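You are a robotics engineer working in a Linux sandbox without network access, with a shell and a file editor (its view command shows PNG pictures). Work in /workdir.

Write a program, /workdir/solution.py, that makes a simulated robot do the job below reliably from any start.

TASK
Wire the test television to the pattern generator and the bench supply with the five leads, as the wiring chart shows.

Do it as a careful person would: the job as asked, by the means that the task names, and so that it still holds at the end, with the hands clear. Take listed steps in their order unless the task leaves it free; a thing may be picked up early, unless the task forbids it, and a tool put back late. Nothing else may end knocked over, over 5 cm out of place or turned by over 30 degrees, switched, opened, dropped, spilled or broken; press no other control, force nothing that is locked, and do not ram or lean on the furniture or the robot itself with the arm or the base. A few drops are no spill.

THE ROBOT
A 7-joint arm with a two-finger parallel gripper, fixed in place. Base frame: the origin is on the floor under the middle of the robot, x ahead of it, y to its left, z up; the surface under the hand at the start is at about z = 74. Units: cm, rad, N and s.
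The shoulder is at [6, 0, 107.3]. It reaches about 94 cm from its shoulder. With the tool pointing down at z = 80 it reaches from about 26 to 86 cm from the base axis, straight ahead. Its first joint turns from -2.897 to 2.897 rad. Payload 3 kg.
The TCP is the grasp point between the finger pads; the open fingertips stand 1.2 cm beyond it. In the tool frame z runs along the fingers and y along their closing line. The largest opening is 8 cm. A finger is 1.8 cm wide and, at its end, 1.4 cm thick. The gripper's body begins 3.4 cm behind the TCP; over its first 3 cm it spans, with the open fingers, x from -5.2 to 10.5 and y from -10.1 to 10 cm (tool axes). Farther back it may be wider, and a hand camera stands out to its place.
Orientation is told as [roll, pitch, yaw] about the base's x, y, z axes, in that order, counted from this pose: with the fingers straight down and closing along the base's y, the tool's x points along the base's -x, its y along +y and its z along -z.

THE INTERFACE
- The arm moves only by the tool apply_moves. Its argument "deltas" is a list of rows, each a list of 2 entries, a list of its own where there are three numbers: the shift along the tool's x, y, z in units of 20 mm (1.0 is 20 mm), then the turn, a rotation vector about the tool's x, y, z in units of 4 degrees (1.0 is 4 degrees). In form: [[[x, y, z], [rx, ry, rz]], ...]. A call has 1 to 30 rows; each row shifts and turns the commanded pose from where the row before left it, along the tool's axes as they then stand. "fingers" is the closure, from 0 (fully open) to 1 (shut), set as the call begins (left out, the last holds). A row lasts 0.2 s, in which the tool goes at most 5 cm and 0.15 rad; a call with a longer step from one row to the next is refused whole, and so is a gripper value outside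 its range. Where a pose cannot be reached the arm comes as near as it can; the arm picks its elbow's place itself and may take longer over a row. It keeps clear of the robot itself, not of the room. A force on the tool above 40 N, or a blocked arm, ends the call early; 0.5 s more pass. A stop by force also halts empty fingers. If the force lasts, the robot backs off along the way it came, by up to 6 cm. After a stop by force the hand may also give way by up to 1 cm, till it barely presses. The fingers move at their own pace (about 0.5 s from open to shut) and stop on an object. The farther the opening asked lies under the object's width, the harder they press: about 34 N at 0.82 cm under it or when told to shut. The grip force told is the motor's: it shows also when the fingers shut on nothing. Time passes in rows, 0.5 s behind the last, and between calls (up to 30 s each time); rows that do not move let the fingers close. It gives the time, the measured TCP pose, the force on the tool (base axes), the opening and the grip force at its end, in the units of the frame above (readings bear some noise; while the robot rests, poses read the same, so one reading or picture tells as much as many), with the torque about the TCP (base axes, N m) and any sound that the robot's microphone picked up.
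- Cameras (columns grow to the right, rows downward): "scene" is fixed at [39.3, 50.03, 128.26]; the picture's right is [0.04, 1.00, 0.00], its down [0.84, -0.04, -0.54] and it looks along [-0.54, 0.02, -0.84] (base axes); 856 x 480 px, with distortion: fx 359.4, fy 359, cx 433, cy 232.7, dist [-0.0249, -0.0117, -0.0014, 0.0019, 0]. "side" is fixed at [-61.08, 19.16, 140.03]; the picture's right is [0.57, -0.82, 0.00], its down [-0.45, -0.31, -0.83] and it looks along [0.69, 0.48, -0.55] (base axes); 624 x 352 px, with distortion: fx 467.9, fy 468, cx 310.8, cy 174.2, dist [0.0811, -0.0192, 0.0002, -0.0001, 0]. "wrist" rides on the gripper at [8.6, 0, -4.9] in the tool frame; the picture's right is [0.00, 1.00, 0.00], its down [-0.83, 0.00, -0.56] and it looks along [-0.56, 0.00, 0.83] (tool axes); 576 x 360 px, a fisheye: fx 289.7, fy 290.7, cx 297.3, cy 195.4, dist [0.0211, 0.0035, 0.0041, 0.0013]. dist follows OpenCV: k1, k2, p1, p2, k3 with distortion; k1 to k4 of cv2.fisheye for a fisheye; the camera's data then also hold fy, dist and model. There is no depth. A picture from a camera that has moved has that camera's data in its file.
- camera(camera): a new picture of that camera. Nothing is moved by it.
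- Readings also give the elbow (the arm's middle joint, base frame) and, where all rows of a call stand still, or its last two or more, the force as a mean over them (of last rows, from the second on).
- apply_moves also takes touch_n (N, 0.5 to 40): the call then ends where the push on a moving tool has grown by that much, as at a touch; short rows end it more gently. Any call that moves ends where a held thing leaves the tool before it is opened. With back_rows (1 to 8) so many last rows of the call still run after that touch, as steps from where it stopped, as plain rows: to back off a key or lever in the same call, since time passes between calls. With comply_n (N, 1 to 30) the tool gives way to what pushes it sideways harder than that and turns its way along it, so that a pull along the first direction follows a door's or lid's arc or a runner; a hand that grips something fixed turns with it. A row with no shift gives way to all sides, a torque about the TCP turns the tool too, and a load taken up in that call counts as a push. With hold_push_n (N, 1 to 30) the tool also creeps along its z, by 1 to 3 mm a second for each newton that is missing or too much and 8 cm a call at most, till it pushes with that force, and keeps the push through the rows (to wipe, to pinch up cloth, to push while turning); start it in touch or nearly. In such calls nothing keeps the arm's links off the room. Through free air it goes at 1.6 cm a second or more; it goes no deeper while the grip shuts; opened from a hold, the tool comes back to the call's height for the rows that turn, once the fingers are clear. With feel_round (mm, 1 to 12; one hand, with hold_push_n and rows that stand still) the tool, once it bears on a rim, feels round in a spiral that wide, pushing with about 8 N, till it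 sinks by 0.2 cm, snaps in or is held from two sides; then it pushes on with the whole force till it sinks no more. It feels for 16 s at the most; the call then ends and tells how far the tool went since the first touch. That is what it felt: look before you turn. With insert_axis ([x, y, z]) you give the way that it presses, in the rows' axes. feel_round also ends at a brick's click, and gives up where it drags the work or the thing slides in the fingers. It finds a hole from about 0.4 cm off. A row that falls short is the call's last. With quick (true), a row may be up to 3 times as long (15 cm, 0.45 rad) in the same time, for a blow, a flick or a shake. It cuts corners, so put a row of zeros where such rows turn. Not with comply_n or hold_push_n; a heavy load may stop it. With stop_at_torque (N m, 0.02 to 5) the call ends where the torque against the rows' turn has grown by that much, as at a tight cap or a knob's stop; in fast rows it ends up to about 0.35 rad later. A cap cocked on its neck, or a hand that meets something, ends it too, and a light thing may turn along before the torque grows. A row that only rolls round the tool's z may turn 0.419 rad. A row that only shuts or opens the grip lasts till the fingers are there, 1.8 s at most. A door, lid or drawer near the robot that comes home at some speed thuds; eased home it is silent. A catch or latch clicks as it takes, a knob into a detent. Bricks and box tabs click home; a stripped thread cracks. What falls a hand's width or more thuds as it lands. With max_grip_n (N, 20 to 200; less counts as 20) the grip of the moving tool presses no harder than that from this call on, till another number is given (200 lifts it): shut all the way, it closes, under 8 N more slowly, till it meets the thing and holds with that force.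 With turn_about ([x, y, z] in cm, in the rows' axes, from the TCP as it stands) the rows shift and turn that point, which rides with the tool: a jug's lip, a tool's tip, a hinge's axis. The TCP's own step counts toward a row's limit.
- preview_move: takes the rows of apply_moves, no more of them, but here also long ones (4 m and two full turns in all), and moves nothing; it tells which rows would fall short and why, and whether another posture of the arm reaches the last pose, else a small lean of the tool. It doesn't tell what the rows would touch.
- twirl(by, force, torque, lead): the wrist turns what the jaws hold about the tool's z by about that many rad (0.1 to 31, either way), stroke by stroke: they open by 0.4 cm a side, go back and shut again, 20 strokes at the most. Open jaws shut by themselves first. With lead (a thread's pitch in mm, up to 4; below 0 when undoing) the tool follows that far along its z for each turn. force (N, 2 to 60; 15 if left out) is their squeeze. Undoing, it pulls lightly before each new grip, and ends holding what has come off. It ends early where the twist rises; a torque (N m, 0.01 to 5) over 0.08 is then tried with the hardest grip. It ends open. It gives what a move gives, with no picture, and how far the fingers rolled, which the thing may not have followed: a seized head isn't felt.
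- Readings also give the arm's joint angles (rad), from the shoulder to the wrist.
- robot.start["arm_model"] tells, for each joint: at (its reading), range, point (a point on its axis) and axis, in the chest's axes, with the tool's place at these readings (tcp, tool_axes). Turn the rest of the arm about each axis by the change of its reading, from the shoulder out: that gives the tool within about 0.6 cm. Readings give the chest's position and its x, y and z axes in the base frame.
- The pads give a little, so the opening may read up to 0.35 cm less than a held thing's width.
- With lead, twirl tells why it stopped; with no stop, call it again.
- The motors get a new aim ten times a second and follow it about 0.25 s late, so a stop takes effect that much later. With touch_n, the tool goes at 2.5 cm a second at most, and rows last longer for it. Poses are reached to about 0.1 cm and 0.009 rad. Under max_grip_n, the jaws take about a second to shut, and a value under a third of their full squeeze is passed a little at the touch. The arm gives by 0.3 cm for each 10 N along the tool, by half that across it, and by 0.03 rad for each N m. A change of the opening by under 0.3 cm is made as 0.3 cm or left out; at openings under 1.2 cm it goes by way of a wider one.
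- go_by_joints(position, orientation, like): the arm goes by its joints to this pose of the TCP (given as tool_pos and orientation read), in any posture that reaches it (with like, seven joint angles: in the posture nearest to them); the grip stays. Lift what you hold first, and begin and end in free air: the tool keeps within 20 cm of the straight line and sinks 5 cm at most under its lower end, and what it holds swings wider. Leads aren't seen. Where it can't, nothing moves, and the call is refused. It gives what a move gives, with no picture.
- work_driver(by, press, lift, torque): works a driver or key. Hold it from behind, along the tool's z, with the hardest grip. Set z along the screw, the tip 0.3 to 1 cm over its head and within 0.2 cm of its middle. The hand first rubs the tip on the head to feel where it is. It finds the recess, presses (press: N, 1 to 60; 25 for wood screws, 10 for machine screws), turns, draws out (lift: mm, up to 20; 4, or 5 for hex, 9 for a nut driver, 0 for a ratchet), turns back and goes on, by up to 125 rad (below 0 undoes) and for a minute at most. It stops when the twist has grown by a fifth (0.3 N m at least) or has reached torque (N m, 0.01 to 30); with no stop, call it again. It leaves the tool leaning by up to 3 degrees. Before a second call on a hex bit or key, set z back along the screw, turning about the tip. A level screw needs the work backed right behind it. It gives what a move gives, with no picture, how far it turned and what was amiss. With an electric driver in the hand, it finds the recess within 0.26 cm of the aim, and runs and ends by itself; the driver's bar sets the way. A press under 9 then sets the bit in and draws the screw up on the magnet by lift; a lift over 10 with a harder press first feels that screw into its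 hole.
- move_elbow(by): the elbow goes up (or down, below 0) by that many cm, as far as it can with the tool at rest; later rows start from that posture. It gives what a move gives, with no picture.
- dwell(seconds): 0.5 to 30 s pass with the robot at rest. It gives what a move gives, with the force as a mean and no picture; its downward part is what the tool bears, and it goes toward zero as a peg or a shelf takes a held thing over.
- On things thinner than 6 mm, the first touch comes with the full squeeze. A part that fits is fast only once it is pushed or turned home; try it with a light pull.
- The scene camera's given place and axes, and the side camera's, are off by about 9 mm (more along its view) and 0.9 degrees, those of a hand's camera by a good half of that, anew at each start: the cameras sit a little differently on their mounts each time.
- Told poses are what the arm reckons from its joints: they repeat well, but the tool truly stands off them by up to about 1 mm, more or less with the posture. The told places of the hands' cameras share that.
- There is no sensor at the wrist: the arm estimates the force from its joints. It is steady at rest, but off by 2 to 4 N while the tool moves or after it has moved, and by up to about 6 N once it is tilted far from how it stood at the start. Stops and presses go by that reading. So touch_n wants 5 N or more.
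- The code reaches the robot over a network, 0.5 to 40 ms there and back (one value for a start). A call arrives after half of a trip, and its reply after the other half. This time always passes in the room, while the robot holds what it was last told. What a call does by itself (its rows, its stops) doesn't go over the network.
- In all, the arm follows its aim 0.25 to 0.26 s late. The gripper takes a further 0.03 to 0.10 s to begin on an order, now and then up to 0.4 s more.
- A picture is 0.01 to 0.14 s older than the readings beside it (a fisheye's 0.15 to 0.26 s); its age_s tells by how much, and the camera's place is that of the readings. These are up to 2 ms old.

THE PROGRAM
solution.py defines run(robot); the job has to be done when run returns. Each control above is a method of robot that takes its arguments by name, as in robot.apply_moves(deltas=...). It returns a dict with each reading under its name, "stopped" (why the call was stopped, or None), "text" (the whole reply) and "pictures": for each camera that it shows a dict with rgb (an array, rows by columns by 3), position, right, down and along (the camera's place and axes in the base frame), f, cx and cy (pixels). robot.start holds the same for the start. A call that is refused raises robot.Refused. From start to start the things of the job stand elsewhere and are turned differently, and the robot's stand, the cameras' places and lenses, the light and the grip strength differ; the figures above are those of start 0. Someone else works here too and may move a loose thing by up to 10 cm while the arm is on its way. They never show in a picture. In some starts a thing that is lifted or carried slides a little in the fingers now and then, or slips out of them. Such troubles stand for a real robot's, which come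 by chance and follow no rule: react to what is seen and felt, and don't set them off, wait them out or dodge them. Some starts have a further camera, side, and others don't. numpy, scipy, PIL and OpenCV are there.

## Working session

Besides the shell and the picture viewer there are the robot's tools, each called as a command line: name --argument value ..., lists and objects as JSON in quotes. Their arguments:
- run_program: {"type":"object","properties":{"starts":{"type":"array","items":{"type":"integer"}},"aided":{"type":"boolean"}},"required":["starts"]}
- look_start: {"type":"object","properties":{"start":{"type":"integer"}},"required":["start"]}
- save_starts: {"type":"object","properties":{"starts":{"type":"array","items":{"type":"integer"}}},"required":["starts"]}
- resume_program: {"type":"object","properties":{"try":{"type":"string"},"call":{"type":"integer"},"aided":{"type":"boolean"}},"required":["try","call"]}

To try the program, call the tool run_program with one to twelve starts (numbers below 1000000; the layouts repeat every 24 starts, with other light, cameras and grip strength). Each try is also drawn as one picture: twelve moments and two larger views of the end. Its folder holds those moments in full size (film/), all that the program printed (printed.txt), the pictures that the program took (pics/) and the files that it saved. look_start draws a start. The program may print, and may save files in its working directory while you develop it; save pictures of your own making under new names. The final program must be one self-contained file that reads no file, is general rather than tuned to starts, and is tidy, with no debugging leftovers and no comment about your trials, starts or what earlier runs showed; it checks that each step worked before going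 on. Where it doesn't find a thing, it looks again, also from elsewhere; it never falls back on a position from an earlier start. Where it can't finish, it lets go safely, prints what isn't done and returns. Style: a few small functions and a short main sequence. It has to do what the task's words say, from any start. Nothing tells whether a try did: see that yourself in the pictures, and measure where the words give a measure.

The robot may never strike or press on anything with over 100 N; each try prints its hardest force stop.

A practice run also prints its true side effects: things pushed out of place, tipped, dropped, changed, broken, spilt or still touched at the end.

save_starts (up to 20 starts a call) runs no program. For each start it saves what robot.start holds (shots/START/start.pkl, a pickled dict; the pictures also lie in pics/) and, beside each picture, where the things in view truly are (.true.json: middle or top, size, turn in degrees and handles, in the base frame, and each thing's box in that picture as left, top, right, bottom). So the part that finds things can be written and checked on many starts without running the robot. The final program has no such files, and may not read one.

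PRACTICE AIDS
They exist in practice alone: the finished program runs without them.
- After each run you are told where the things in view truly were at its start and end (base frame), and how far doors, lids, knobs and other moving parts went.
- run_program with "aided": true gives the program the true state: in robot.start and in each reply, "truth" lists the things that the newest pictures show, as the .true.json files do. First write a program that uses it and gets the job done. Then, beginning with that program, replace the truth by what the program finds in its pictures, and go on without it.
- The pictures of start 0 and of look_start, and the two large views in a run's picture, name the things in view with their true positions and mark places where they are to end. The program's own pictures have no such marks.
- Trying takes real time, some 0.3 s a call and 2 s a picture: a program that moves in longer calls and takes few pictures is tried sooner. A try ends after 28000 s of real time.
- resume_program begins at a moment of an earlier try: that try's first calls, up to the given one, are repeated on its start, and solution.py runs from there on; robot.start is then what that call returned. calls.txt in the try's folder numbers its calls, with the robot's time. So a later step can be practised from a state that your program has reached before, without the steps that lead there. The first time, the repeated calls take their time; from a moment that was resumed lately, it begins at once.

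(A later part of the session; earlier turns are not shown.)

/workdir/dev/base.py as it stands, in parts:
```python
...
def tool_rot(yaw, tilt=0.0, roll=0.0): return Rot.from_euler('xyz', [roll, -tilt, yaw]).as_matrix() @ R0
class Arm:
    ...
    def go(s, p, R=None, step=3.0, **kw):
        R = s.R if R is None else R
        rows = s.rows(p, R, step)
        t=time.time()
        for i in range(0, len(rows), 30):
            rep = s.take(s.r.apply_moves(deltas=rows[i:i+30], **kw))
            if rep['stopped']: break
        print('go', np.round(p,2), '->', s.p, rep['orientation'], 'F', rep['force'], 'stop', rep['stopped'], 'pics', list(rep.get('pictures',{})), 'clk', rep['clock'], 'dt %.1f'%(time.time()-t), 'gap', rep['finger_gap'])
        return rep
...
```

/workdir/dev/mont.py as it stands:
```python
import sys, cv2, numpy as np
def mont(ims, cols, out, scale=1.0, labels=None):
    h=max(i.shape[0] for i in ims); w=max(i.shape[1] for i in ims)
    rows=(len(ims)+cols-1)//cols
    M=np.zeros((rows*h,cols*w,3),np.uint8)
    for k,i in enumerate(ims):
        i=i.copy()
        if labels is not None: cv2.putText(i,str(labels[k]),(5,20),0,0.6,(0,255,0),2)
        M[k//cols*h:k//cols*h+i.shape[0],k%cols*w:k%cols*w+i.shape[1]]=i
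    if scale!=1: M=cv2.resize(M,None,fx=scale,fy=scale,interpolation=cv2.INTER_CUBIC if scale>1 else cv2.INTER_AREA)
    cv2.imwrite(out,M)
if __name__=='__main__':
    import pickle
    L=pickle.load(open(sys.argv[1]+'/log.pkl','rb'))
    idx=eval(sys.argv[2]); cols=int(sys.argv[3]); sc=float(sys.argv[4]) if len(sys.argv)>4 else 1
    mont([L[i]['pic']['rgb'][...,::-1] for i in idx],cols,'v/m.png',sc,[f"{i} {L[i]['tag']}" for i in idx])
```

View /workdir/v/m.png

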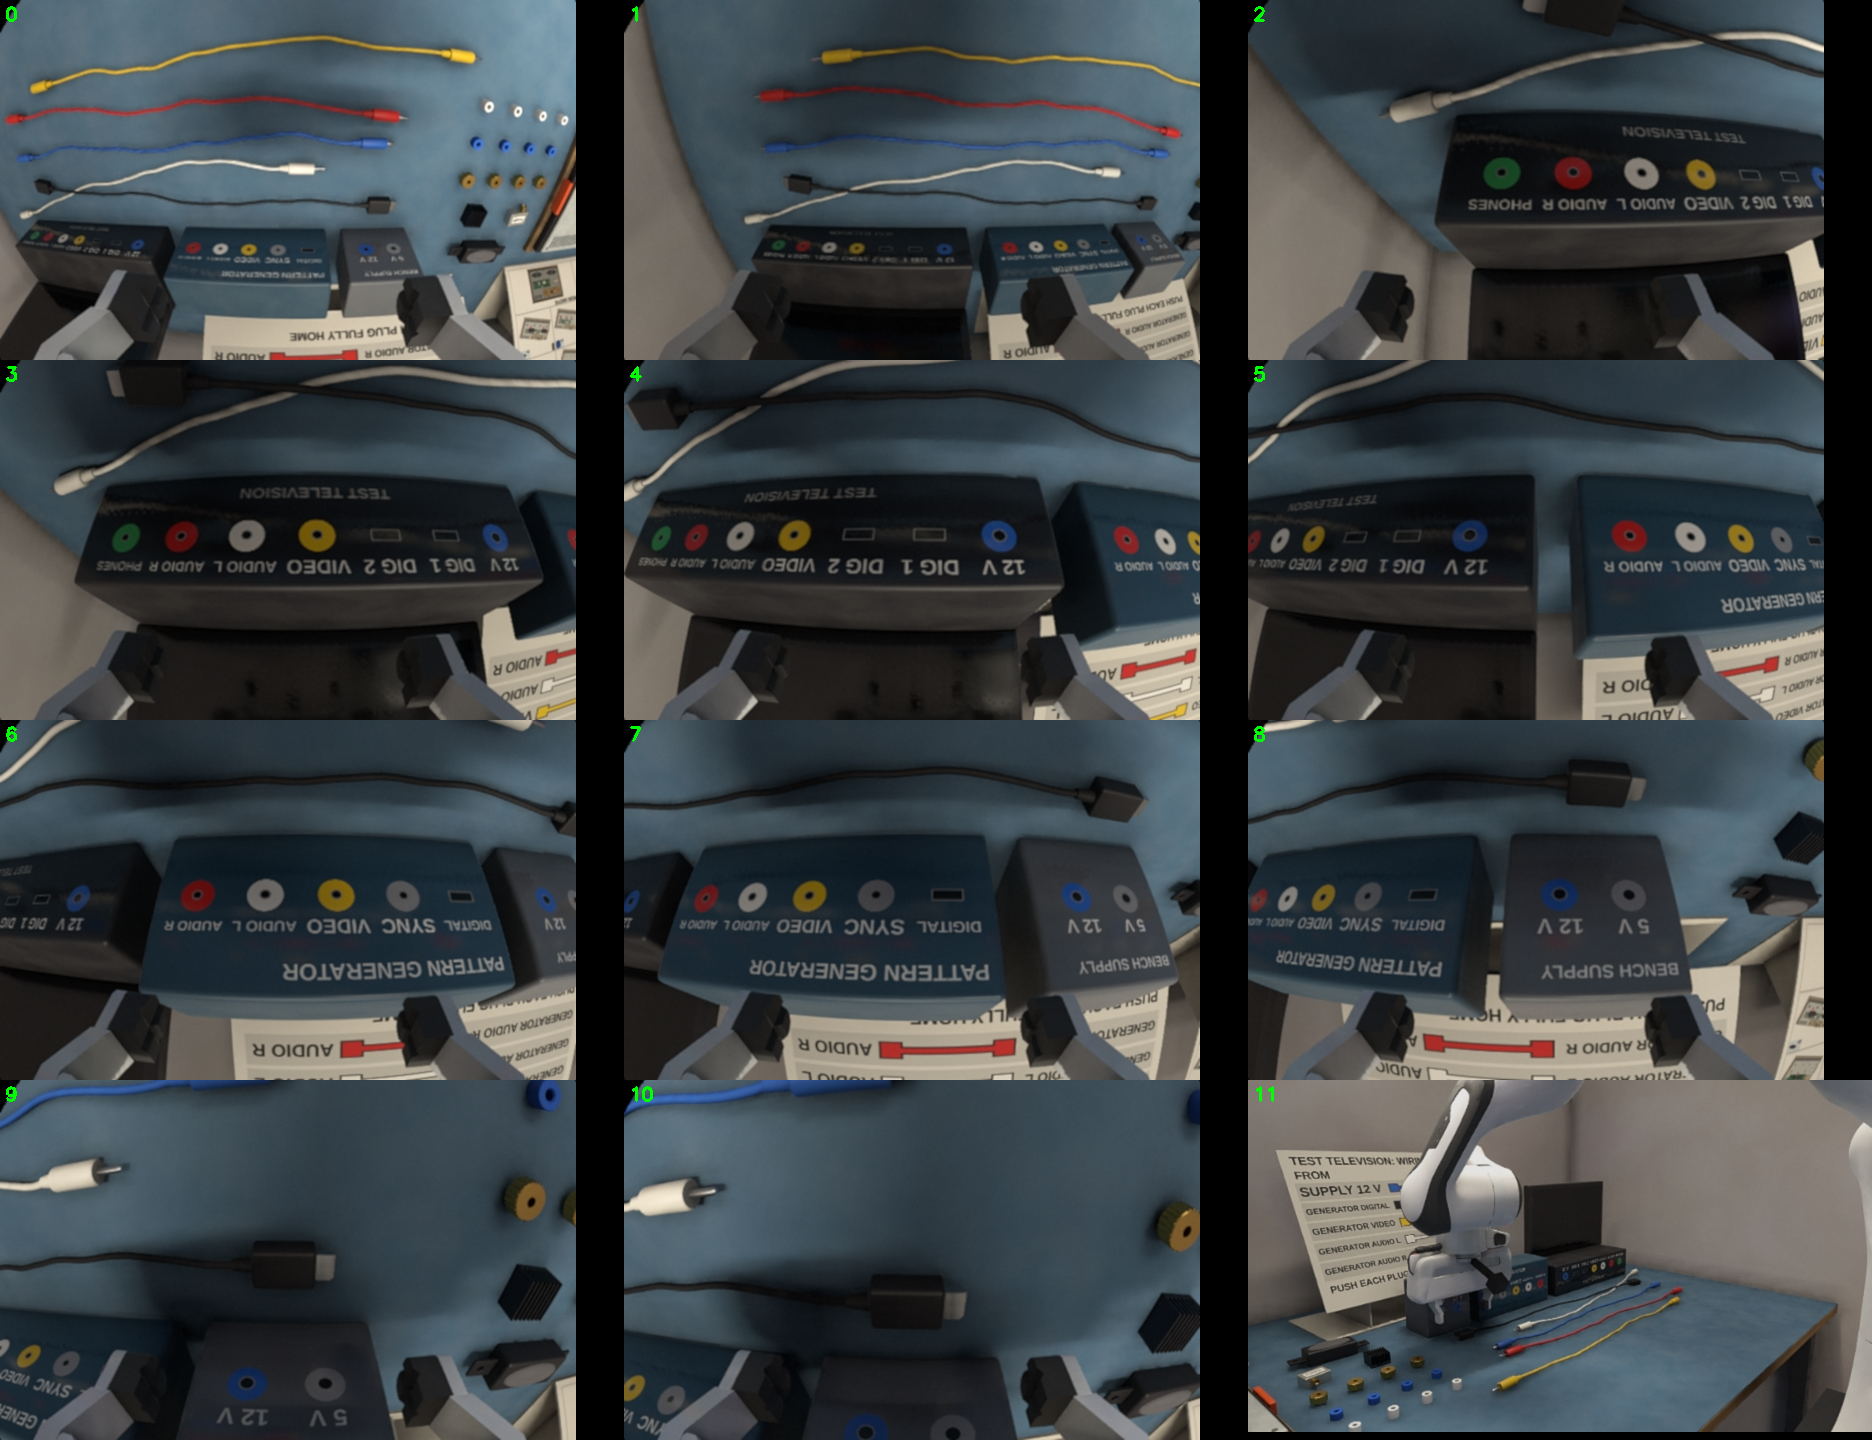

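View /workdir/runs/003_start5/film.png

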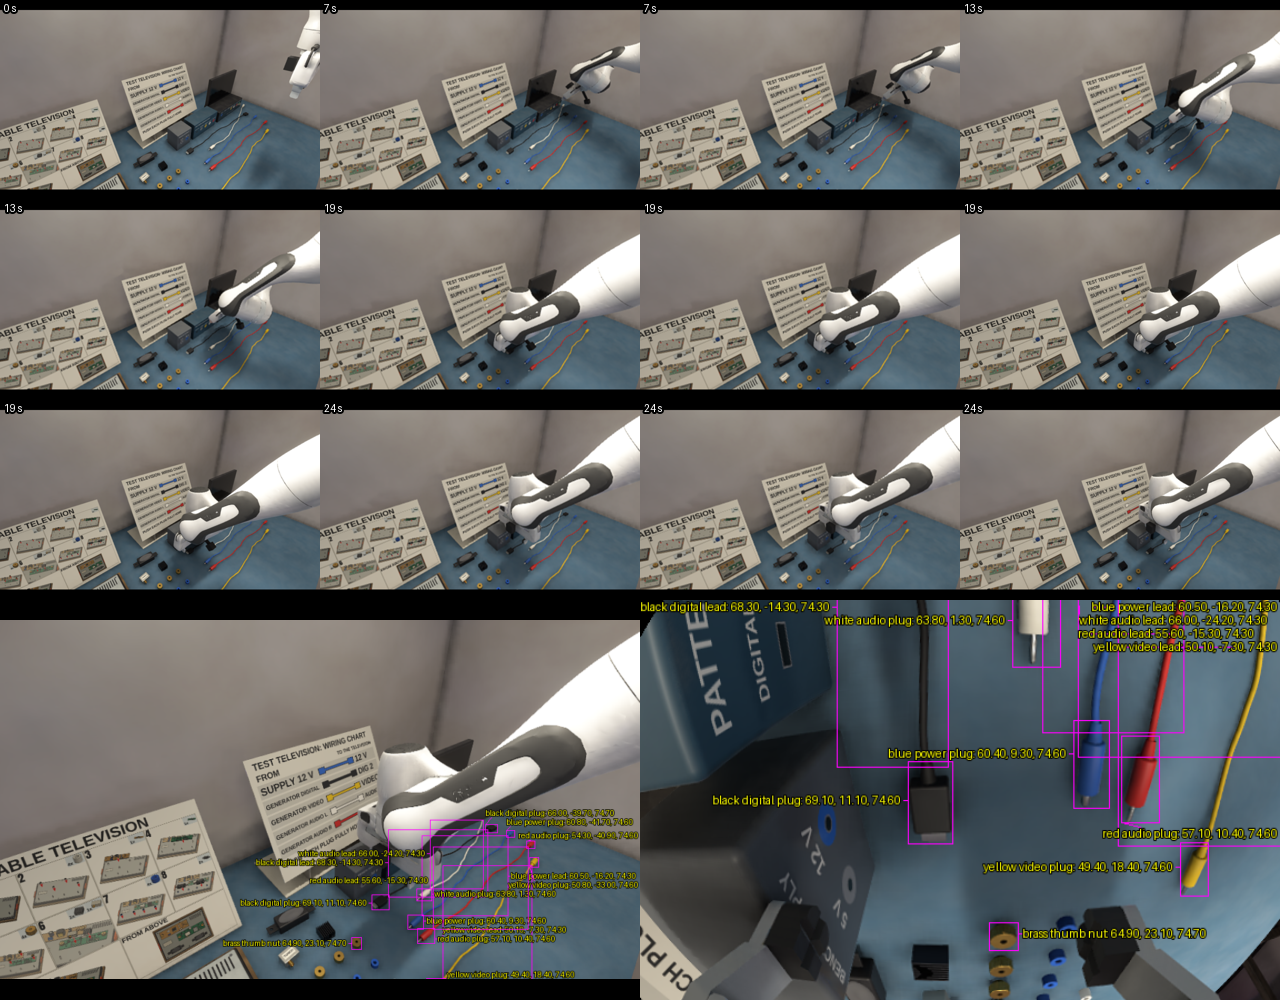

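```bash
cd /workdir; cat > dev/cam.py <<'EOF'
import numpy as np, cv2
def axes(pic): return np.array([pic['right'],pic['down'],pic['along']],float)
def Kd(pic): return np.array([[pic['f'],0,pic['cx']],[0,pic.get('fy',pic['f']),pic['cy']],[0,0,1.]]), np.array(pic['dist'],float)
def rays_c(pic, uv):
    K,d=Kd(pic); uv=np.asarray(uv,float).reshape(-1,1,2)
    n=(cv2.fisheye.undistortPoints(uv,K,d) if pic['model']=='fisheye' else cv2.undistortPoints(uv,K,d)).reshape(-1,2)
    v=np.c_[n,np.ones(len(n))]; return v/np.linalg.norm(v,axis=1,keepdims=True)
def rays(pic,uv): return rays_c(pic,uv)@axes(pic)
def proj_c(pic,c):
    K,d=Kd(pic)
    if pic['model']=='fisheye':
        r=np.hypot(c[...,0],c[...,1])+1e-12; th=np.arctan2(r,c[...,2]); t2=th*th
        s=th*(1+t2*(d[0]+t2*(d[1]+t2*(d[2]+t2*d[3]))))/r
        return np.stack([K[0,0]*c[...,0]*s+K[0,2],K[1,1]*c[...,1]*s+K[1,2]],-1)
    x=c[...,0]/c[...,2]; y=c[...,1]/c[...,2]; r2=x*x+y*y; k=1+d[0]*r2+d[1]*r2*r2
    return np.stack([K[0,0]*(x*k+2*d[2]*x*y+d[3]*(r2+2*x*x))+K[0,2],K[1,1]*(y*k+d[2]*(r2+2*y*y)+2*d[3]*x*y)+K[1,2]],-1)
def proj(pic,P): return proj_c(pic,(np.asarray(P,float)-pic['position'])@axes(pic).T)
def tri(obs):
    A=np.zeros((3,3));b=np.zeros(3)
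    for pic,uv in obs:
        r=rays(pic,uv)[0]; M=np.eye(3)-np.outer(r,r); A+=M;b+=M@pic['position']
    return np.linalg.solve(A,b)
def ortho(pic,o,u,v,w,h,res):
    a,b=np.meshgrid(np.arange(int(w/res))*res,np.arange(int(h/res))*res)
    P=np.asarray(o)+a[...,None]*np.asarray(u)+b[...,None]*np.asarray(v)
    m=proj(pic,P).astype(np.float32)
    return cv2.remap(pic['rgb'],m[...,0],m[...,1],cv2.INTER_CUBIC)
EOF
cat > dev/t1.py <<'EOF'
import pickle,sys; sys.path.insert(0,'dev')
from cam import *; from mont import mont
L=pickle.load(open('runs/003_start5/log.pkl','rb'))
P=lambda i:L[i]['pic']
def o(i,x,y): return (P(i),(x-(i%3)*624,y-(i//3)*360))
print('tv yellow',tri([o(2,1701,174),o(3,317,535),o(4,794,535),o(5,1313,536),o(1,857,248)]))
print('tv blue',tri([o(3,495,537),o(4,998,535),o(5,1469,535),o(1,945,248)]))
print('tv red',tri([o(2,1573,172),o(3,181,535),o(4,696,536)]))
print('gen red',tri([o(4,1126,539),o(5,1629,535),o(6,197,894),o(7,706,897),o(0,194,247)]))
print('gen yel',tri([o(5,1740,537),o(6,336,894),o(7,809,895),o(0,249,248)]))
print('sup blue',tri([o(6,545,898),o(7,1076,896),o(8,1559,893),o(9,247,1383)]))
print('sup corner top',tri([o(7,1007,1005),o(8,1501,1000)]))
print('gen corner top',tri([o(6,515,985),o(7,1003,998),o(5,1580,652)][:2]))
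print('tv corner top',tri([o(3,543,578),o(4,1063,579),o(5,1533,583)]))
print('tv corner top',tri([o(2,1435,220),o(3,76,582)]))
print('tv screen foot',tri([o(2,1475,268),o(3,135,627),o(4,692,616)]))
ims=[ortho(P(i),[72.5,18,85],[0,-1,0],[0,0,-1],70,13,0.04)[...,::-1] for i in (3,4,6,8)]
mont(ims,1,'v/m.png')
EOF
python3 dev/t1.py
```

```text
tv yellow [ 72.03733683 -33.17624118  78.35595362]
tv blue [ 72.11220393 -21.98890384  78.33029737]
tv red [ 71.85469763 -40.53172637  78.33703493]
gen red [ 72.00226183 -13.53552053  78.44170957]
gen yel [72.0687433  -6.12075982 78.42292187]
sup blue [71.91513108  8.68709353 78.53627307]
sup corner top [76.40306336  5.25862691 83.23885305]
gen corner top [72.02017862  3.75847898 83.85098446]
tv corner top [ 72.18964728 -18.545372    80.93710383]
tv corner top [ 72.20965482 -47.55111236  81.04739699]
tv screen foot [ 80.38390805 -47.38148676  81.65248753]
```

View /workdir/v/m.png

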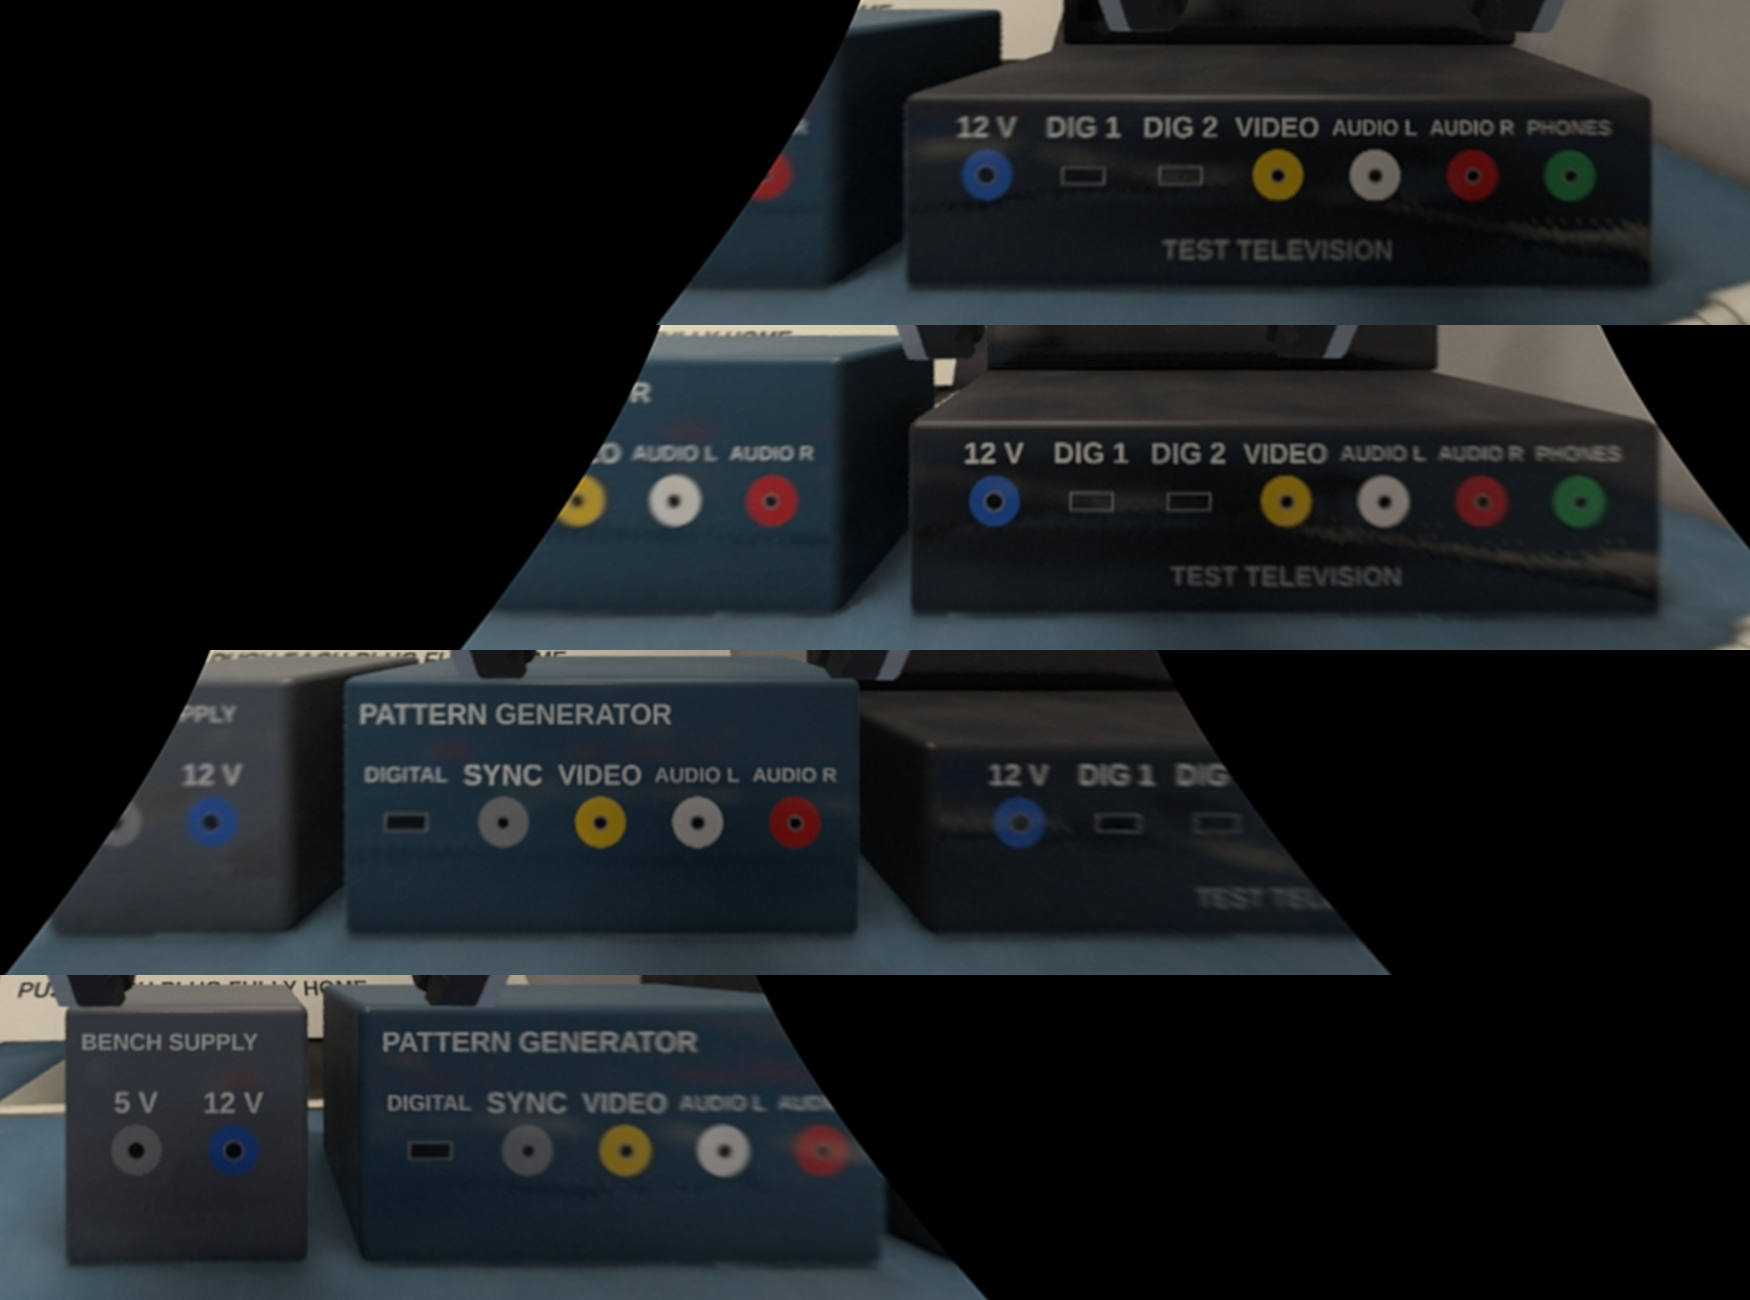

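```bash
cd /workdir; cat > dev/e2.py <<'EOF'
def run(robot):
    a = Arm(robot)
    a.go([60,-6,90], tool_rot(0), fingers=1.0)
    for t in (0,10,15,20,25):
        for z in (76.0,77.5,79.0,80.0):
            if t>=25 and z<77: continue
            a.go([65.5,-6,z], tool_rot(0,np.radians(t)))
            rep=a.go([71.5,-6,z], tool_rot(0,np.radians(t)), step=0.3, touch_n=7)
            e=a.R.T@(np.array([72,a.p[1],84])-a.p)
            print('CONTACT',t,z,a.p,rep['force'],rep['wrist_torque'],'edge in tool',e.round(2))
            a.go([65.5,-6,z])
    a.go([42,-6,85],tool_rot(0,0))
    for t in (0,15,20,25,30,40):
        a.go([42,-6,80], tool_rot(0,np.radians(t)))
        rep=a.go([42,-6,74.5], tool_rot(0,np.radians(t)), step=0.3, touch_n=7)
        print('CONTACT table',t,a.p,rep['force'],rep['wrist_torque'])
        a.go([42,-6,80])
    for t in (15,25,30):
        a.go([42,-6,80], tool_rot(0,0,np.radians(t)))
        rep=a.go([42,-6,74.5], step=0.3, touch_n=7)
        print('CONTACT table roll',t,a.p,rep['force'],rep['wrist_torque'])
        a.go([42,-6,80])
    for t in (-30,-40,-50):
        a.go([42,-6,80], tool_rot(0,np.radians(t)))
        rep=a.go([42,-6,74.5], step=0.3, touch_n=7)
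        print('CONTACT table back',t,a.p,rep['force'],rep['wrist_torque'])
        a.go([42,-6,80])
    print(rep['text'])
    a.go([42,-6,90],tool_rot(0))
EOF
sed -i "s/^        print('go'/        if VERB: print('go'/; s/^R0 = /VERB=False\nnp.set_printoptions(suppress=True)\nR0 = /" dev/base.py
cat dev/base.py dev/e2.py > solution.py
```

```text
(no output)
```

run_program --starts '[5]'

```text
start 5: the program ran to its end; ended at 186 s after 96 calls; force stops 0; side effects: none; picture: runs/004_start5/film.png
truly, at the start (base frame, cm): blue power lead middle [60.5, -16.2, 74.3]; blue power plug middle [60.4, 9.3, 74.6], turned 0.0 degrees; blue power plug middle [60.8, -41.7, 74.6], turned -180.0 degrees; black digital lead middle [68.3, -14.3, 74.3]; black digital plug middle [69.1, 11.1, 74.6], turned -1.0 degrees; black digital plug middle [66.0, -39.7, 74.7], turned 169.0 degrees; yellow video lead middle [50.1, -7.3, 74.3]; yellow video plug middle [49.4, 18.4, 74.6], turned 1.0 degrees; yellow video plug middle [50.8, -33.0, 74.6], turned -179.0 degrees; white audio lead middle [66.0, -24.2, 74.3]; white audio plug middle [63.8, 1.3, 74.6], turned -1.0 degrees; white audio plug middle [71.9, -49.2, 74.6], turned -169.0 degrees; red audio lead middle [55.6, -15.3, 74.3]; red audio plug middle [57.1, 10.4, 74.6], turned -3.0 degrees; red audio plug middle [54.3, -40.9, 74.6], turned 177.0 degrees
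truly, at the end (base frame, cm): blue power lead middle [60.5, -16.2, 74.3]; blue power plug middle [60.4, 9.3, 74.6], turned 0.0 degrees; blue power plug middle [60.8, -41.7, 74.6], turned -180.0 degrees; black digital lead middle [68.3, -14.3, 74.3]; black digital plug middle [69.1, 11.1, 74.6], turned -1.0 degrees; black digital plug middle [66.0, -39.7, 74.7], turned 169.0 degrees; yellow video lead middle [50.1, -7.3, 74.3]; yellow video plug middle [49.4, 18.4, 74.6], turned 1.0 degrees; yellow video plug middle [50.8, -33.0, 74.6], turned -179.0 degrees; white audio lead middle [66.0, -24.2, 74.3]; white audio plug middle [63.8, 1.3, 74.6], turned -1.0 degrees; white audio plug middle [71.9, -49.2, 74.6], turned -169.0 degrees; red audio lead middle [55.6, -15.3, 74.3]; red audio plug middle [57.1, 10.4, 74.6], turned -3.0 degrees; red audio plug middle [54.3, -40.9, 74.6], turned 177.0 degrees; white spacer middle [54.7, 23.1, 74.6], turned 90.0 degrees
 -0.08] edge in tool [-4.3  -0.01 -5.65]
CONTACT 15 79.0 [71.55 -5.95 78.85] [-0.7, -0.6, 0.2] [-0.12, 0.17, 0.14] edge in tool [-1.76 -0.   -4.86]
CONTACT 15 80.0 [71.62 -6.01 79.93] [-1.4, 0.9, -1.6] [-0.28, -0.24, 0.03] edge in tool [-1.41  0.   -3.84]
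CONTACT 20 76.0 [69.83 -6.   76.05] [-1.2, 1.1, -0.5] [-0.19, -0.16, 0.08] edge in tool [-4.79  0.04 -6.7 ]
CONTACT 20 77.5 [69.86 -5.89 77.44] [-0.9, -0.3, 0.7] [0.02, 0.09, 0.0] edge in tool [-4.28  0.03 -5.41]
CONTACT 20 79.0 [71.53 -6.09 78.94] [-2.2, 0.9, 0.6] [-0.23, -0.16, 0.0] edge in tool [-2.17  0.02 -4.59]
CONTACT 20 80.0 [71.42 -6.   80.08] [-1.7, 0.5, -1.5] [-0.2, -0.21, 0.07] edge in tool [-1.88 -0.   -3.49]
CONTACT 25 77.5 [70.39 -6.13 77.38] [-2.2, 0.8, 0.8] [-0.16, -0.06, -0.08] edge in tool [-4.29 -0.01 -5.3 ]
CONTACT 25 79.0 [71.48 -6.   79.03] [-1.2, 0.1, -1.4] [-0.24, -0.05, 0.09] edge in tool [-2.57 -0.01 -4.29]
CONTACT 25 80.0 [71.5  -6.06 79.91] [-2.4, 1.1, -0.4] [-0.19, -0.22, 0.1] edge in tool [-2.18  0.01 -3.5 ]
CONTACT table 0 [42.08 -6.01 75.22] [0.9, -1.5, 2.1] [0.23, 0.28, 0.1]
CONTACT table 15 [41.95 -5.96 75.41] [-0.9, -1.6, 1.2] [0.06, -0.01, 0.31]
CONTACT table 20 [42.06 -6.06 75.44] [0.0, 0.7, -0.4] [-0.24, 0.0, 0.07]
CONTACT table 25 [42.57 -6.34 76.55] [0.4, 0.2, 1.4] [-0.09, 0.1, 0.26]
CONTACT table 30 [42.12 -6.06 80.07] [-1.9, -1.7, -1.6] [0.05, -0.23, 0.17]
CONTACT table 40 [42.76 -6.54 79.4 ] [-0.9, 1.1, -0.1] [-0.13, -0.04, 0.16]
CONTACT table roll 15 [41.92 -5.98 75.51] [-0.4, 0.5, 0.5] [-0.06, 0.05, 0.19]
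CONTACT table roll 25 [42.07 -6.18 75.67] [-0.6, -0.1, 1.6] [-0.24, 0.0, 0.17]
CONTACT table roll 30 [41.95 -5.95 75.72] [0.7, -0.2, 0.7] [0.02, -0.03, 0.21]
CONTACT table back -30 [42.06 -5.95 75.49] [1.3, -0.3, 2.8] [-0.02, 0.14, -0.07]
CONTACT table back -40 [42.03 -5.99 75.51] [0.4, -0.9, 3.8] [0.07, -0.14, 0.0]
CONTACT table back -50 [41.96 -5.99 75.45] [1.4, -1.5, 3.9] [0.06, 0.13, -0.29]
clock: 182.8
tool_pos: [41.96, -5.99, 75.45]
orientation: [0.0, 0.881, 0.004]
force: [1.4, -1.5, 3.9]
wrist_torque: [0.06, 0.13, -0.29]
finger_gap: 0.0
finger_force: 33.1
joint angles: [-0.752, 0.756, 0.607, 2.126, -0.48, 1.36, 0.262]
elbow: [28.6, -14.71, 125.59]
joints allow a turn about the tool's z of: [2.967, -4.363]
chest position: [-0.02, 0.01, 107.3]
chest axes: [[1.0, 0.0, 0.0], [0.0, 1.0, 0.0], [0.0, 0.0, 1.0]]
stopped in row 18: the force on the tool changed by as much as was asked; the commanded pose now lies on the row's line, as far along as the tool got
```

```bash
cd /workdir; cat $(ls -d runs/* | tail -1)/printed.txt
```

```text
CONTACT 0 76.0 [67.97 -5.99 76.01] [-0.6, 0.2, 0.1] [0.02, -0.16, 0.01] edge in tool [-4.05  0.   -7.98]
CONTACT 0 77.5 [67.99 -6.03 77.44] [0.3, 0.7, 2.3] [-0.07, -0.02, -0.01] edge in tool [-4.03  0.   -6.55]
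CONTACT 0 79.0 [68.   -5.98 79.01] [-2.5, -1.0, 1.4] [0.08, -0.31, 0.22] edge in tool [-4.02  0.   -4.97]
CONTACT 0 80.0 [71.4  -5.97 80.03] [-5.6, -0.6, 0.6] [-0.2, -0.33, 0.13] edge in tool [-0.62 -0.01 -3.97]
CONTACT 10 76.0 [68.82 -6.04 76.09] [-3.1, 0.5, 0.0] [-0.16, -0.29, 0.18] edge in tool [-4.48  0.   -7.25]
CONTACT 10 77.5 [68.81 -5.95 77.53] [-1.9, 0.2, -0.4] [-0.12, 0.03, -0.03] edge in tool [-4.26  0.   -5.82]
CONTACT 10 79.0 [71.38 -6.04 79.01] [-2.0, -0.2, 0.3] [-0.13, -0.12, 0.06] edge in tool [-1.47 -0.01 -4.81]
CONTACT 10 80.0 [71.38 -6.01 80.02] [-2.3, -0.3, 1.1] [-0.13, -0.06, 0.01] edge in tool [-1.31  0.02 -3.81]
CONTACT 15 76.0 [69.31 -6.07 76.03] [-1.5, -1.1, -0.6] [-0.01, -0.04, 0.02] edge in tool [-4.68 -0.01 -6.99]
CONTACT 15 77.5 [69.31 -5.94 77.43] [-1.5, 0.1, -0.9] [-0.03, -0.18, -0.08] edge in tool [-4.3  -0.01 -5.65]
CONTACT 15 79.0 [71.55 -5.95 78.85] [-0.7, -0.6, 0.2] [-0.12, 0.17, 0.14] edge in tool [-1.76 -0.   -4.86]
CONTACT 15 80.0 [71.62 -6.01 79.93] [-1.4, 0.9, -1.6] [-0.28, -0.24, 0.03] edge in tool [-1.41  0.   -3.84]
CONTACT 20 76.0 [69.83 -6.   76.05] [-1.2, 1.1, -0.5] [-0.19, -0.16, 0.08] edge in tool [-4.79  0.04 -6.7 ]
CONTACT 20 77.5 [69.86 -5.89 77.44] [-0.9, -0.3, 0.7] [0.02, 0.09, 0.0] edge in tool [-4.28  0.03 -5.41]
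CONTACT 20 79.0 [71.53 -6.09 78.94] [-2.2, 0.9, 0.6] [-0.23, -0.16, 0.0] edge in tool [-2.17  0.02 -4.59]
CONTACT 20 80.0 [71.42 -6.   80.08] [-1.7, 0.5, -1.5] [-0.2, -0.21, 0.07] edge in tool [-1.88 -0.   -3.49]
CONTACT 25 77.5 [70.39 -6.13 77.38] [-2.2, 0.8, 0.8] [-0.16, -0.06, -0.08] edge in tool [-4.29 -0.01 -5.3 ]
CONTACT 25 79.0 [71.48 -6.   79.03] [-1.2, 0.1, -1.4] [-0.24, -0.05, 0.09] edge in tool [-2.57 -0.01 -4.29]
CONTACT 25 80.0 [71.5  -6.06 79.91] [-2.4, 1.1, -0.4] [-0.19, -0.22, 0.1] edge in tool [-2.18  0.01 -3.5 ]
CONTACT table 0 [42.08 -6.01 75.22] [0.9, -1.5, 2.1] [0.23, 0.28, 0.1]
CONTACT table 15 [41.95 -5.96 75.41] [-0.9, -1.6, 1.2] [0.06, -0.01, 0.31]
CONTACT table 20 [42.06 -6.06 75.44] [0.0, 0.7, -0.4] [-0.24, 0.0, 0.07]
CONTACT table 25 [42.57 -6.34 76.55] [0.4, 0.2, 1.4] [-0.09, 0.1, 0.26]
CONTACT table 30 [42.12 -6.06 80.07] [-1.9, -1.7, -1.6] [0.05, -0.23, 0.17]
CONTACT table 40 [42.76 -6.54 79.4 ] [-0.9, 1.1, -0.1] [-0.13, -0.04, 0.16]
CONTACT table roll 15 [41.92 -5.98 75.51] [-0.4, 0.5, 0.5] [-0.06, 0.05, 0.19]
CONTACT table roll 25 [42.07 -6.18 75.67] [-0.6, -0.1, 1.6] [-0.24, 0.0, 0.17]
CONTACT table roll 30 [41.95 -5.95 75.72] [0.7, -0.2, 0.7] [0.02, -0.03, 0.21]
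CONTACT table back -30 [42.06 -5.95 75.49] [1.3, -0.3, 2.8] [-0.02, 0.14, -0.07]
CONTACT table back -40 [42.03 -5.99 75.51] [0.4, -0.9, 3.8] [0.07, -0.14, 0.0]
CONTACT table back -50 [41.96 -5.99 75.45] [1.4, -1.5, 3.9] [0.06, 0.13, -0.29]
clock: 182.8
tool_pos: [41.96, -5.99, 75.45]
orientation: [0.0, 0.881, 0.004]
force: [1.4, -1.5, 3.9]
wrist_torque: [0.06, 0.13, -0.29]
finger_gap: 0.0
finger_force: 33.1
joint angles: [-0.752, 0.756, 0.607, 2.126, -0.48, 1.36, 0.262]
elbow: [28.6, -14.71, 125.59]
joints allow a turn about the tool's z of: [2.967, -4.363]
chest position: [-0.02, 0.01, 107.3]
chest axes: [[1.0, 0.0, 0.0], [0.0, 1.0, 0.0], [0.0, 0.0, 1.0]]
stopped in row 18: the force on the tool changed by as much as was asked; the commanded pose now lies on the row's line, as far along as the tool got
```

```bash
cd /workdir; python3 -c "
import sys; sys.path.insert(0,'dev')
from mont import *
mont([cv2.imread(f'shots/{i}/pics/000_wrist.png') for i in range(24)],4,'v/m.png',0.75,list(range(24)))
import json
for i in range(0,24,3):
    print(open(f'shots/{i}/pics/000_wrist.json').read()[-150:])
"
```

```text
2, -0.0014, -0.8277], "f": 289.7, "cx": 297.3, "cy": 195.4, "fy": 290.7, "dist": [0.0211, 0.0035, 0.0041, 0.0013], "model": "fisheye", "age_s": 0.185}
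631, 0.0016, -0.8264], "f": 289.7, "cx": 297.3, "cy": 195.4, "fy": 290.7, "dist": [0.0211, 0.0035, 0.0041, 0.0013], "model": "fisheye", "age_s": 0.21}
3, -0.0004, -0.8269], "f": 289.7, "cx": 297.3, "cy": 195.4, "fy": 290.7, "dist": [0.0211, 0.0035, 0.0041, 0.0013], "model": "fisheye", "age_s": 0.185}
12, -0.0006, -0.8277], "f": 289.7, "cx": 297.3, "cy": 195.4, "fy": 290.7, "dist": [0.0211, 0.0035, 0.0041, 0.0013], "model": "fisheye", "age_s": 0.19}
4, -0.0011, -0.8262], "f": 289.7, "cx": 297.3, "cy": 195.4, "fy": 290.7, "dist": [0.0211, 0.0035, 0.0041, 0.0013], "model": "fisheye", "age_s": 0.204}
24, 0.0002, -0.8268], "f": 289.7, "cx": 297.3, "cy": 195.4, "fy": 290.7, "dist": [0.0211, 0.0035, 0.0041, 0.0013], "model": "fisheye", "age_s": 0.206}
5626, -0.0, -0.8267], "f": 289.7, "cx": 297.3, "cy": 195.4, "fy": 290.7, "dist": [0.0211, 0.0035, 0.0041, 0.0013], "model": "fisheye", "age_s": 0.253}
1, -0.0013, -0.8264], "f": 289.7, "cx": 297.3, "cy": 195.4, "fy": 290.7, "dist": [0.0211, 0.0035, 0.0041, 0.0013], "model": "fisheye", "age_s": 0.164}
```

View /workdir/v/m.png

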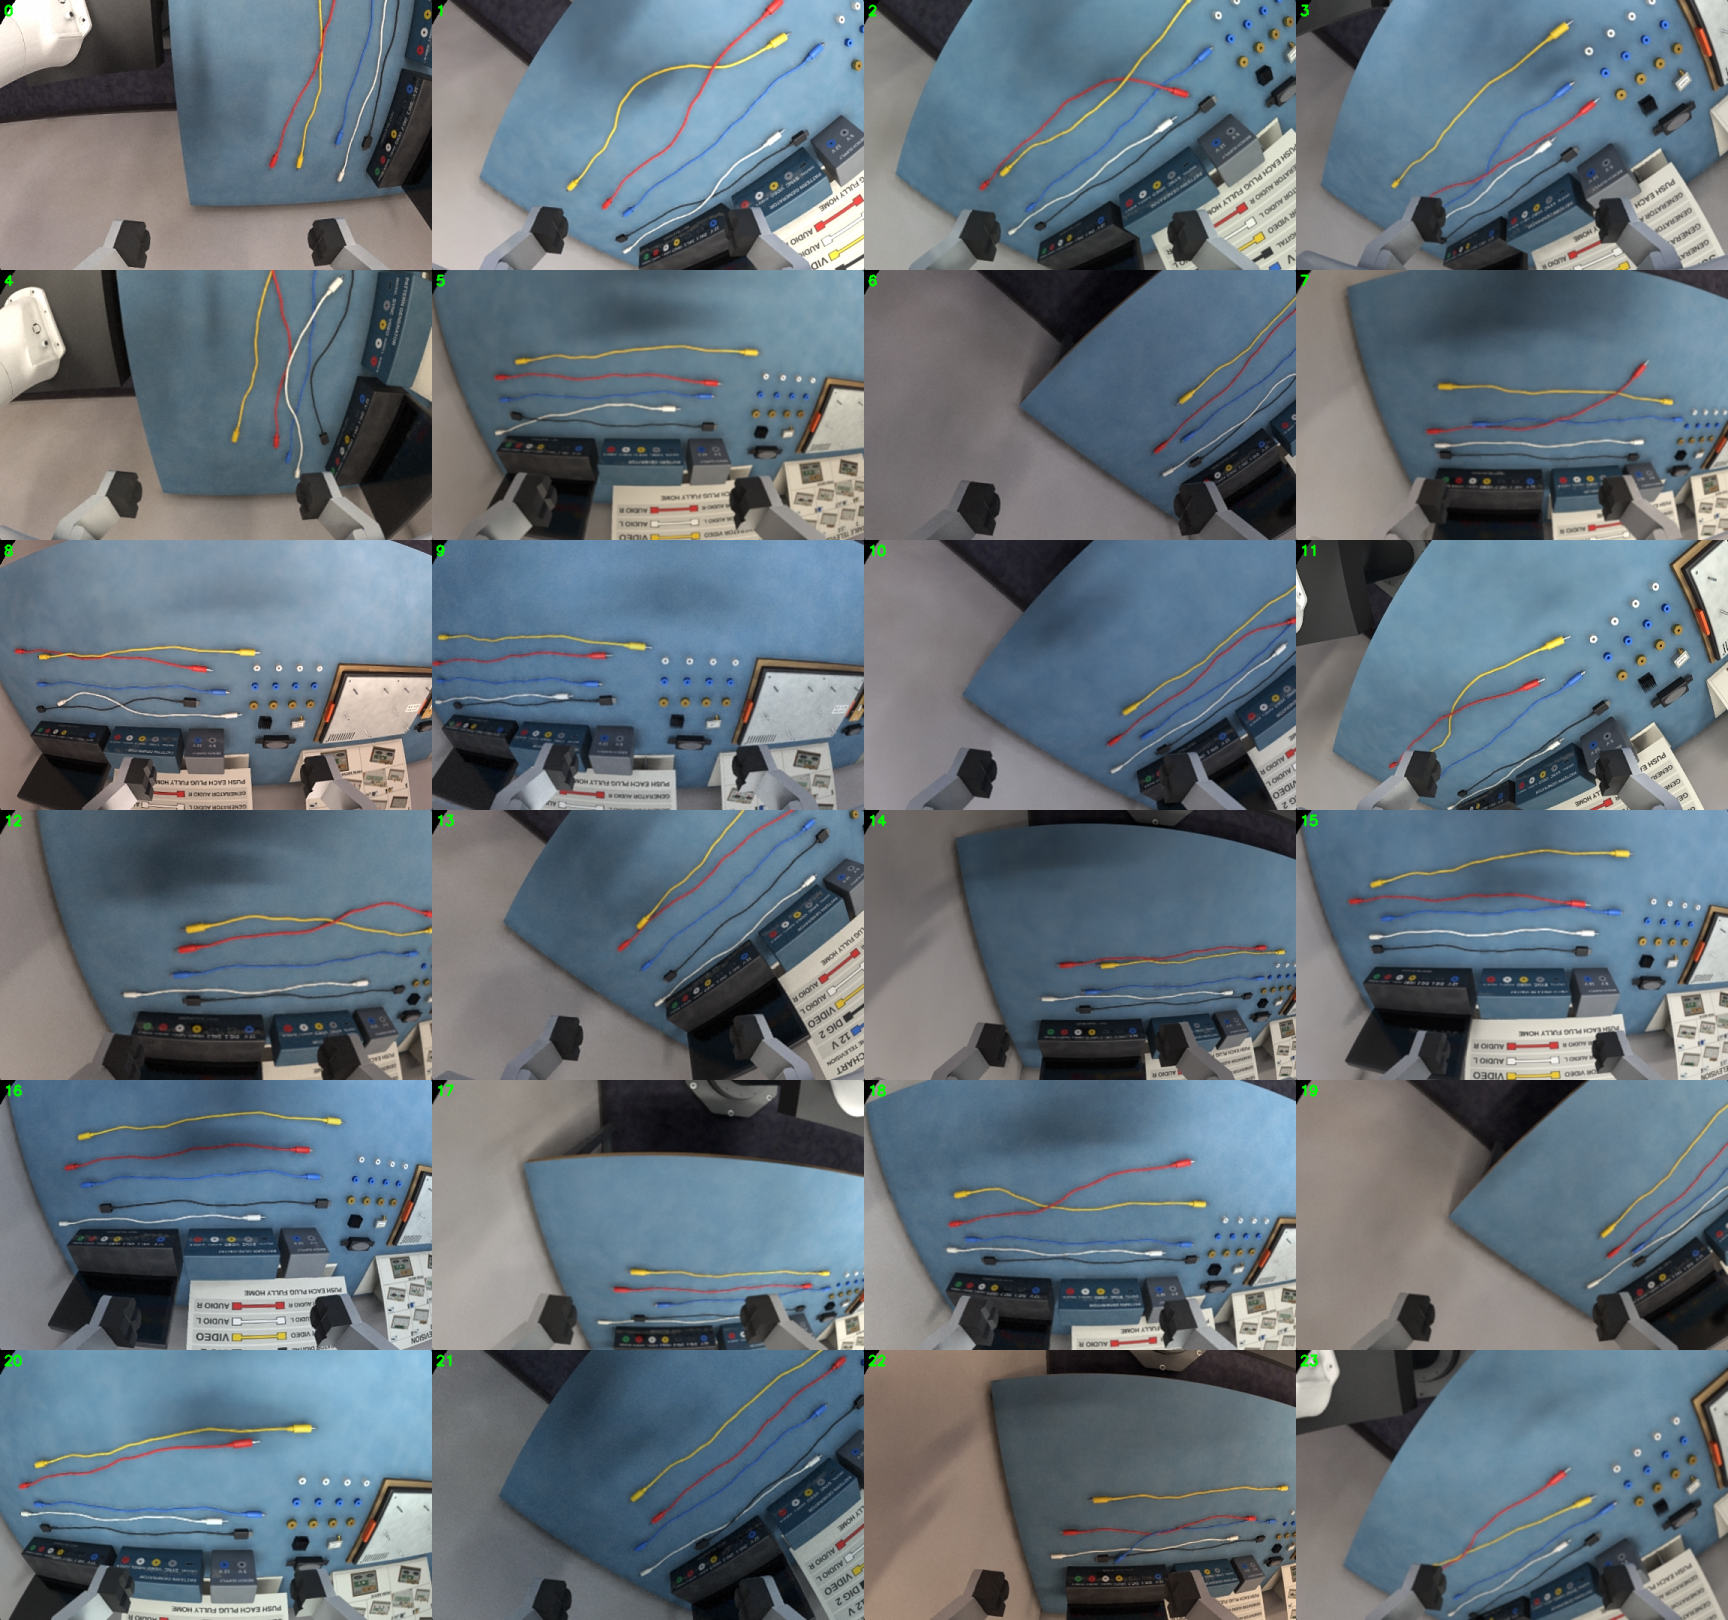

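```bash
cd /workdir
cat > dev/t2.py <<'EOF'
import pickle,sys,json; sys.path.insert(0,'dev')
from cam import *; from mont import mont
for i in range(24):
    s=pickle.load(open(f'shots/{i}/start.pkl','rb')); pic=s['pictures']['wrist']
    f=cv2.GaussianBlur(pic['rgb'].astype(np.float32),(0,0),0.8)+8
    r,g,b=np.moveaxis(f,-1,0)
    red=(r>2.0*g)&(r>1.8*b)&(r>70); yel=(g>1.7*b)&(r>1.9*b)&(r<1.6*g)&(r>110)
    n,lab,st,c=cv2.connectedComponentsWithStats((red|yel).astype(np.uint8))
    out=[]
    for k in range(1,n):
        if st[k,4]<30: continue
        v,u=np.nonzero(lab==k); R=rays(pic,np.c_[u,v])
        if R[:,2].max()>-0.25: continue
        P=(pic['position']+R*((74.3-pic['position'][2])/R[:,2:]))[:,:2]
        m=P.mean(0); w,V=np.linalg.eigh(np.cov((P-m).T))
        d=V[:,0]*np.sign(V[:,0]@m)
        if np.sqrt(w[1])>3: out.append((round(float(np.degrees(np.arctan2(d[1],d[0])))),np.sqrt(w).round(1).tolist(),m.round().tolist()))
    print(i,out)
EOF
python3 dev/t2.py
```

```text
0 [(85, [1.0, 5.5], [12.0, 52.0])]
1 [(36, [1.8, 9.8], [35.0, 34.0]), (42, [1.3, 6.8], [79.0, 89.0])]
2 [(54, [0.2, 5.0], [36.0, 45.0]), (47, [1.0, 3.5], [78.0, 85.0]), (48, [2.3, 3.4], [102.0, 110.0])]
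3 [(40, [0.3, 4.2], [24.0, 51.0]), (44, [0.8, 3.6], [87.0, 68.0])]
4 [(107, [0.1, 4.4], [-0.0, 54.0]), (85, [0.3, 6.5], [4.0, 50.0])]
5 [(1, [1.5, 7.6], [132.0, 7.0])]
6 []
7 []
8 [(1, [0.3, 3.8], [51.0, -16.0]), (5, [0.9, 3.7], [110.0, 7.0])]
9 []
10 []
11 []
12 [(10, [1.7, 10.0], [52.0, -18.0])]
13 [(45, [0.8, 5.9], [70.0, 86.0]), (44, [1.3, 4.3], [86.0, 102.0])]
14 []
15 [(1, [0.8, 6.3], [108.0, -2.0]), (2, [1.6, 7.9], [133.0, -1.0])]
16 [(-2, [0.7, 6.4], [105.0, 10.0]), (-2, [1.3, 7.9], [128.0, 13.0])]
17 []
18 []
19 []
20 [(4, [0.3, 7.5], [46.0, 23.0]), (4, [0.3, 3.4], [49.0, 19.0])]
21 [(50, [1.0, 3.7], [79.0, 88.0])]
22 []
23 []
```

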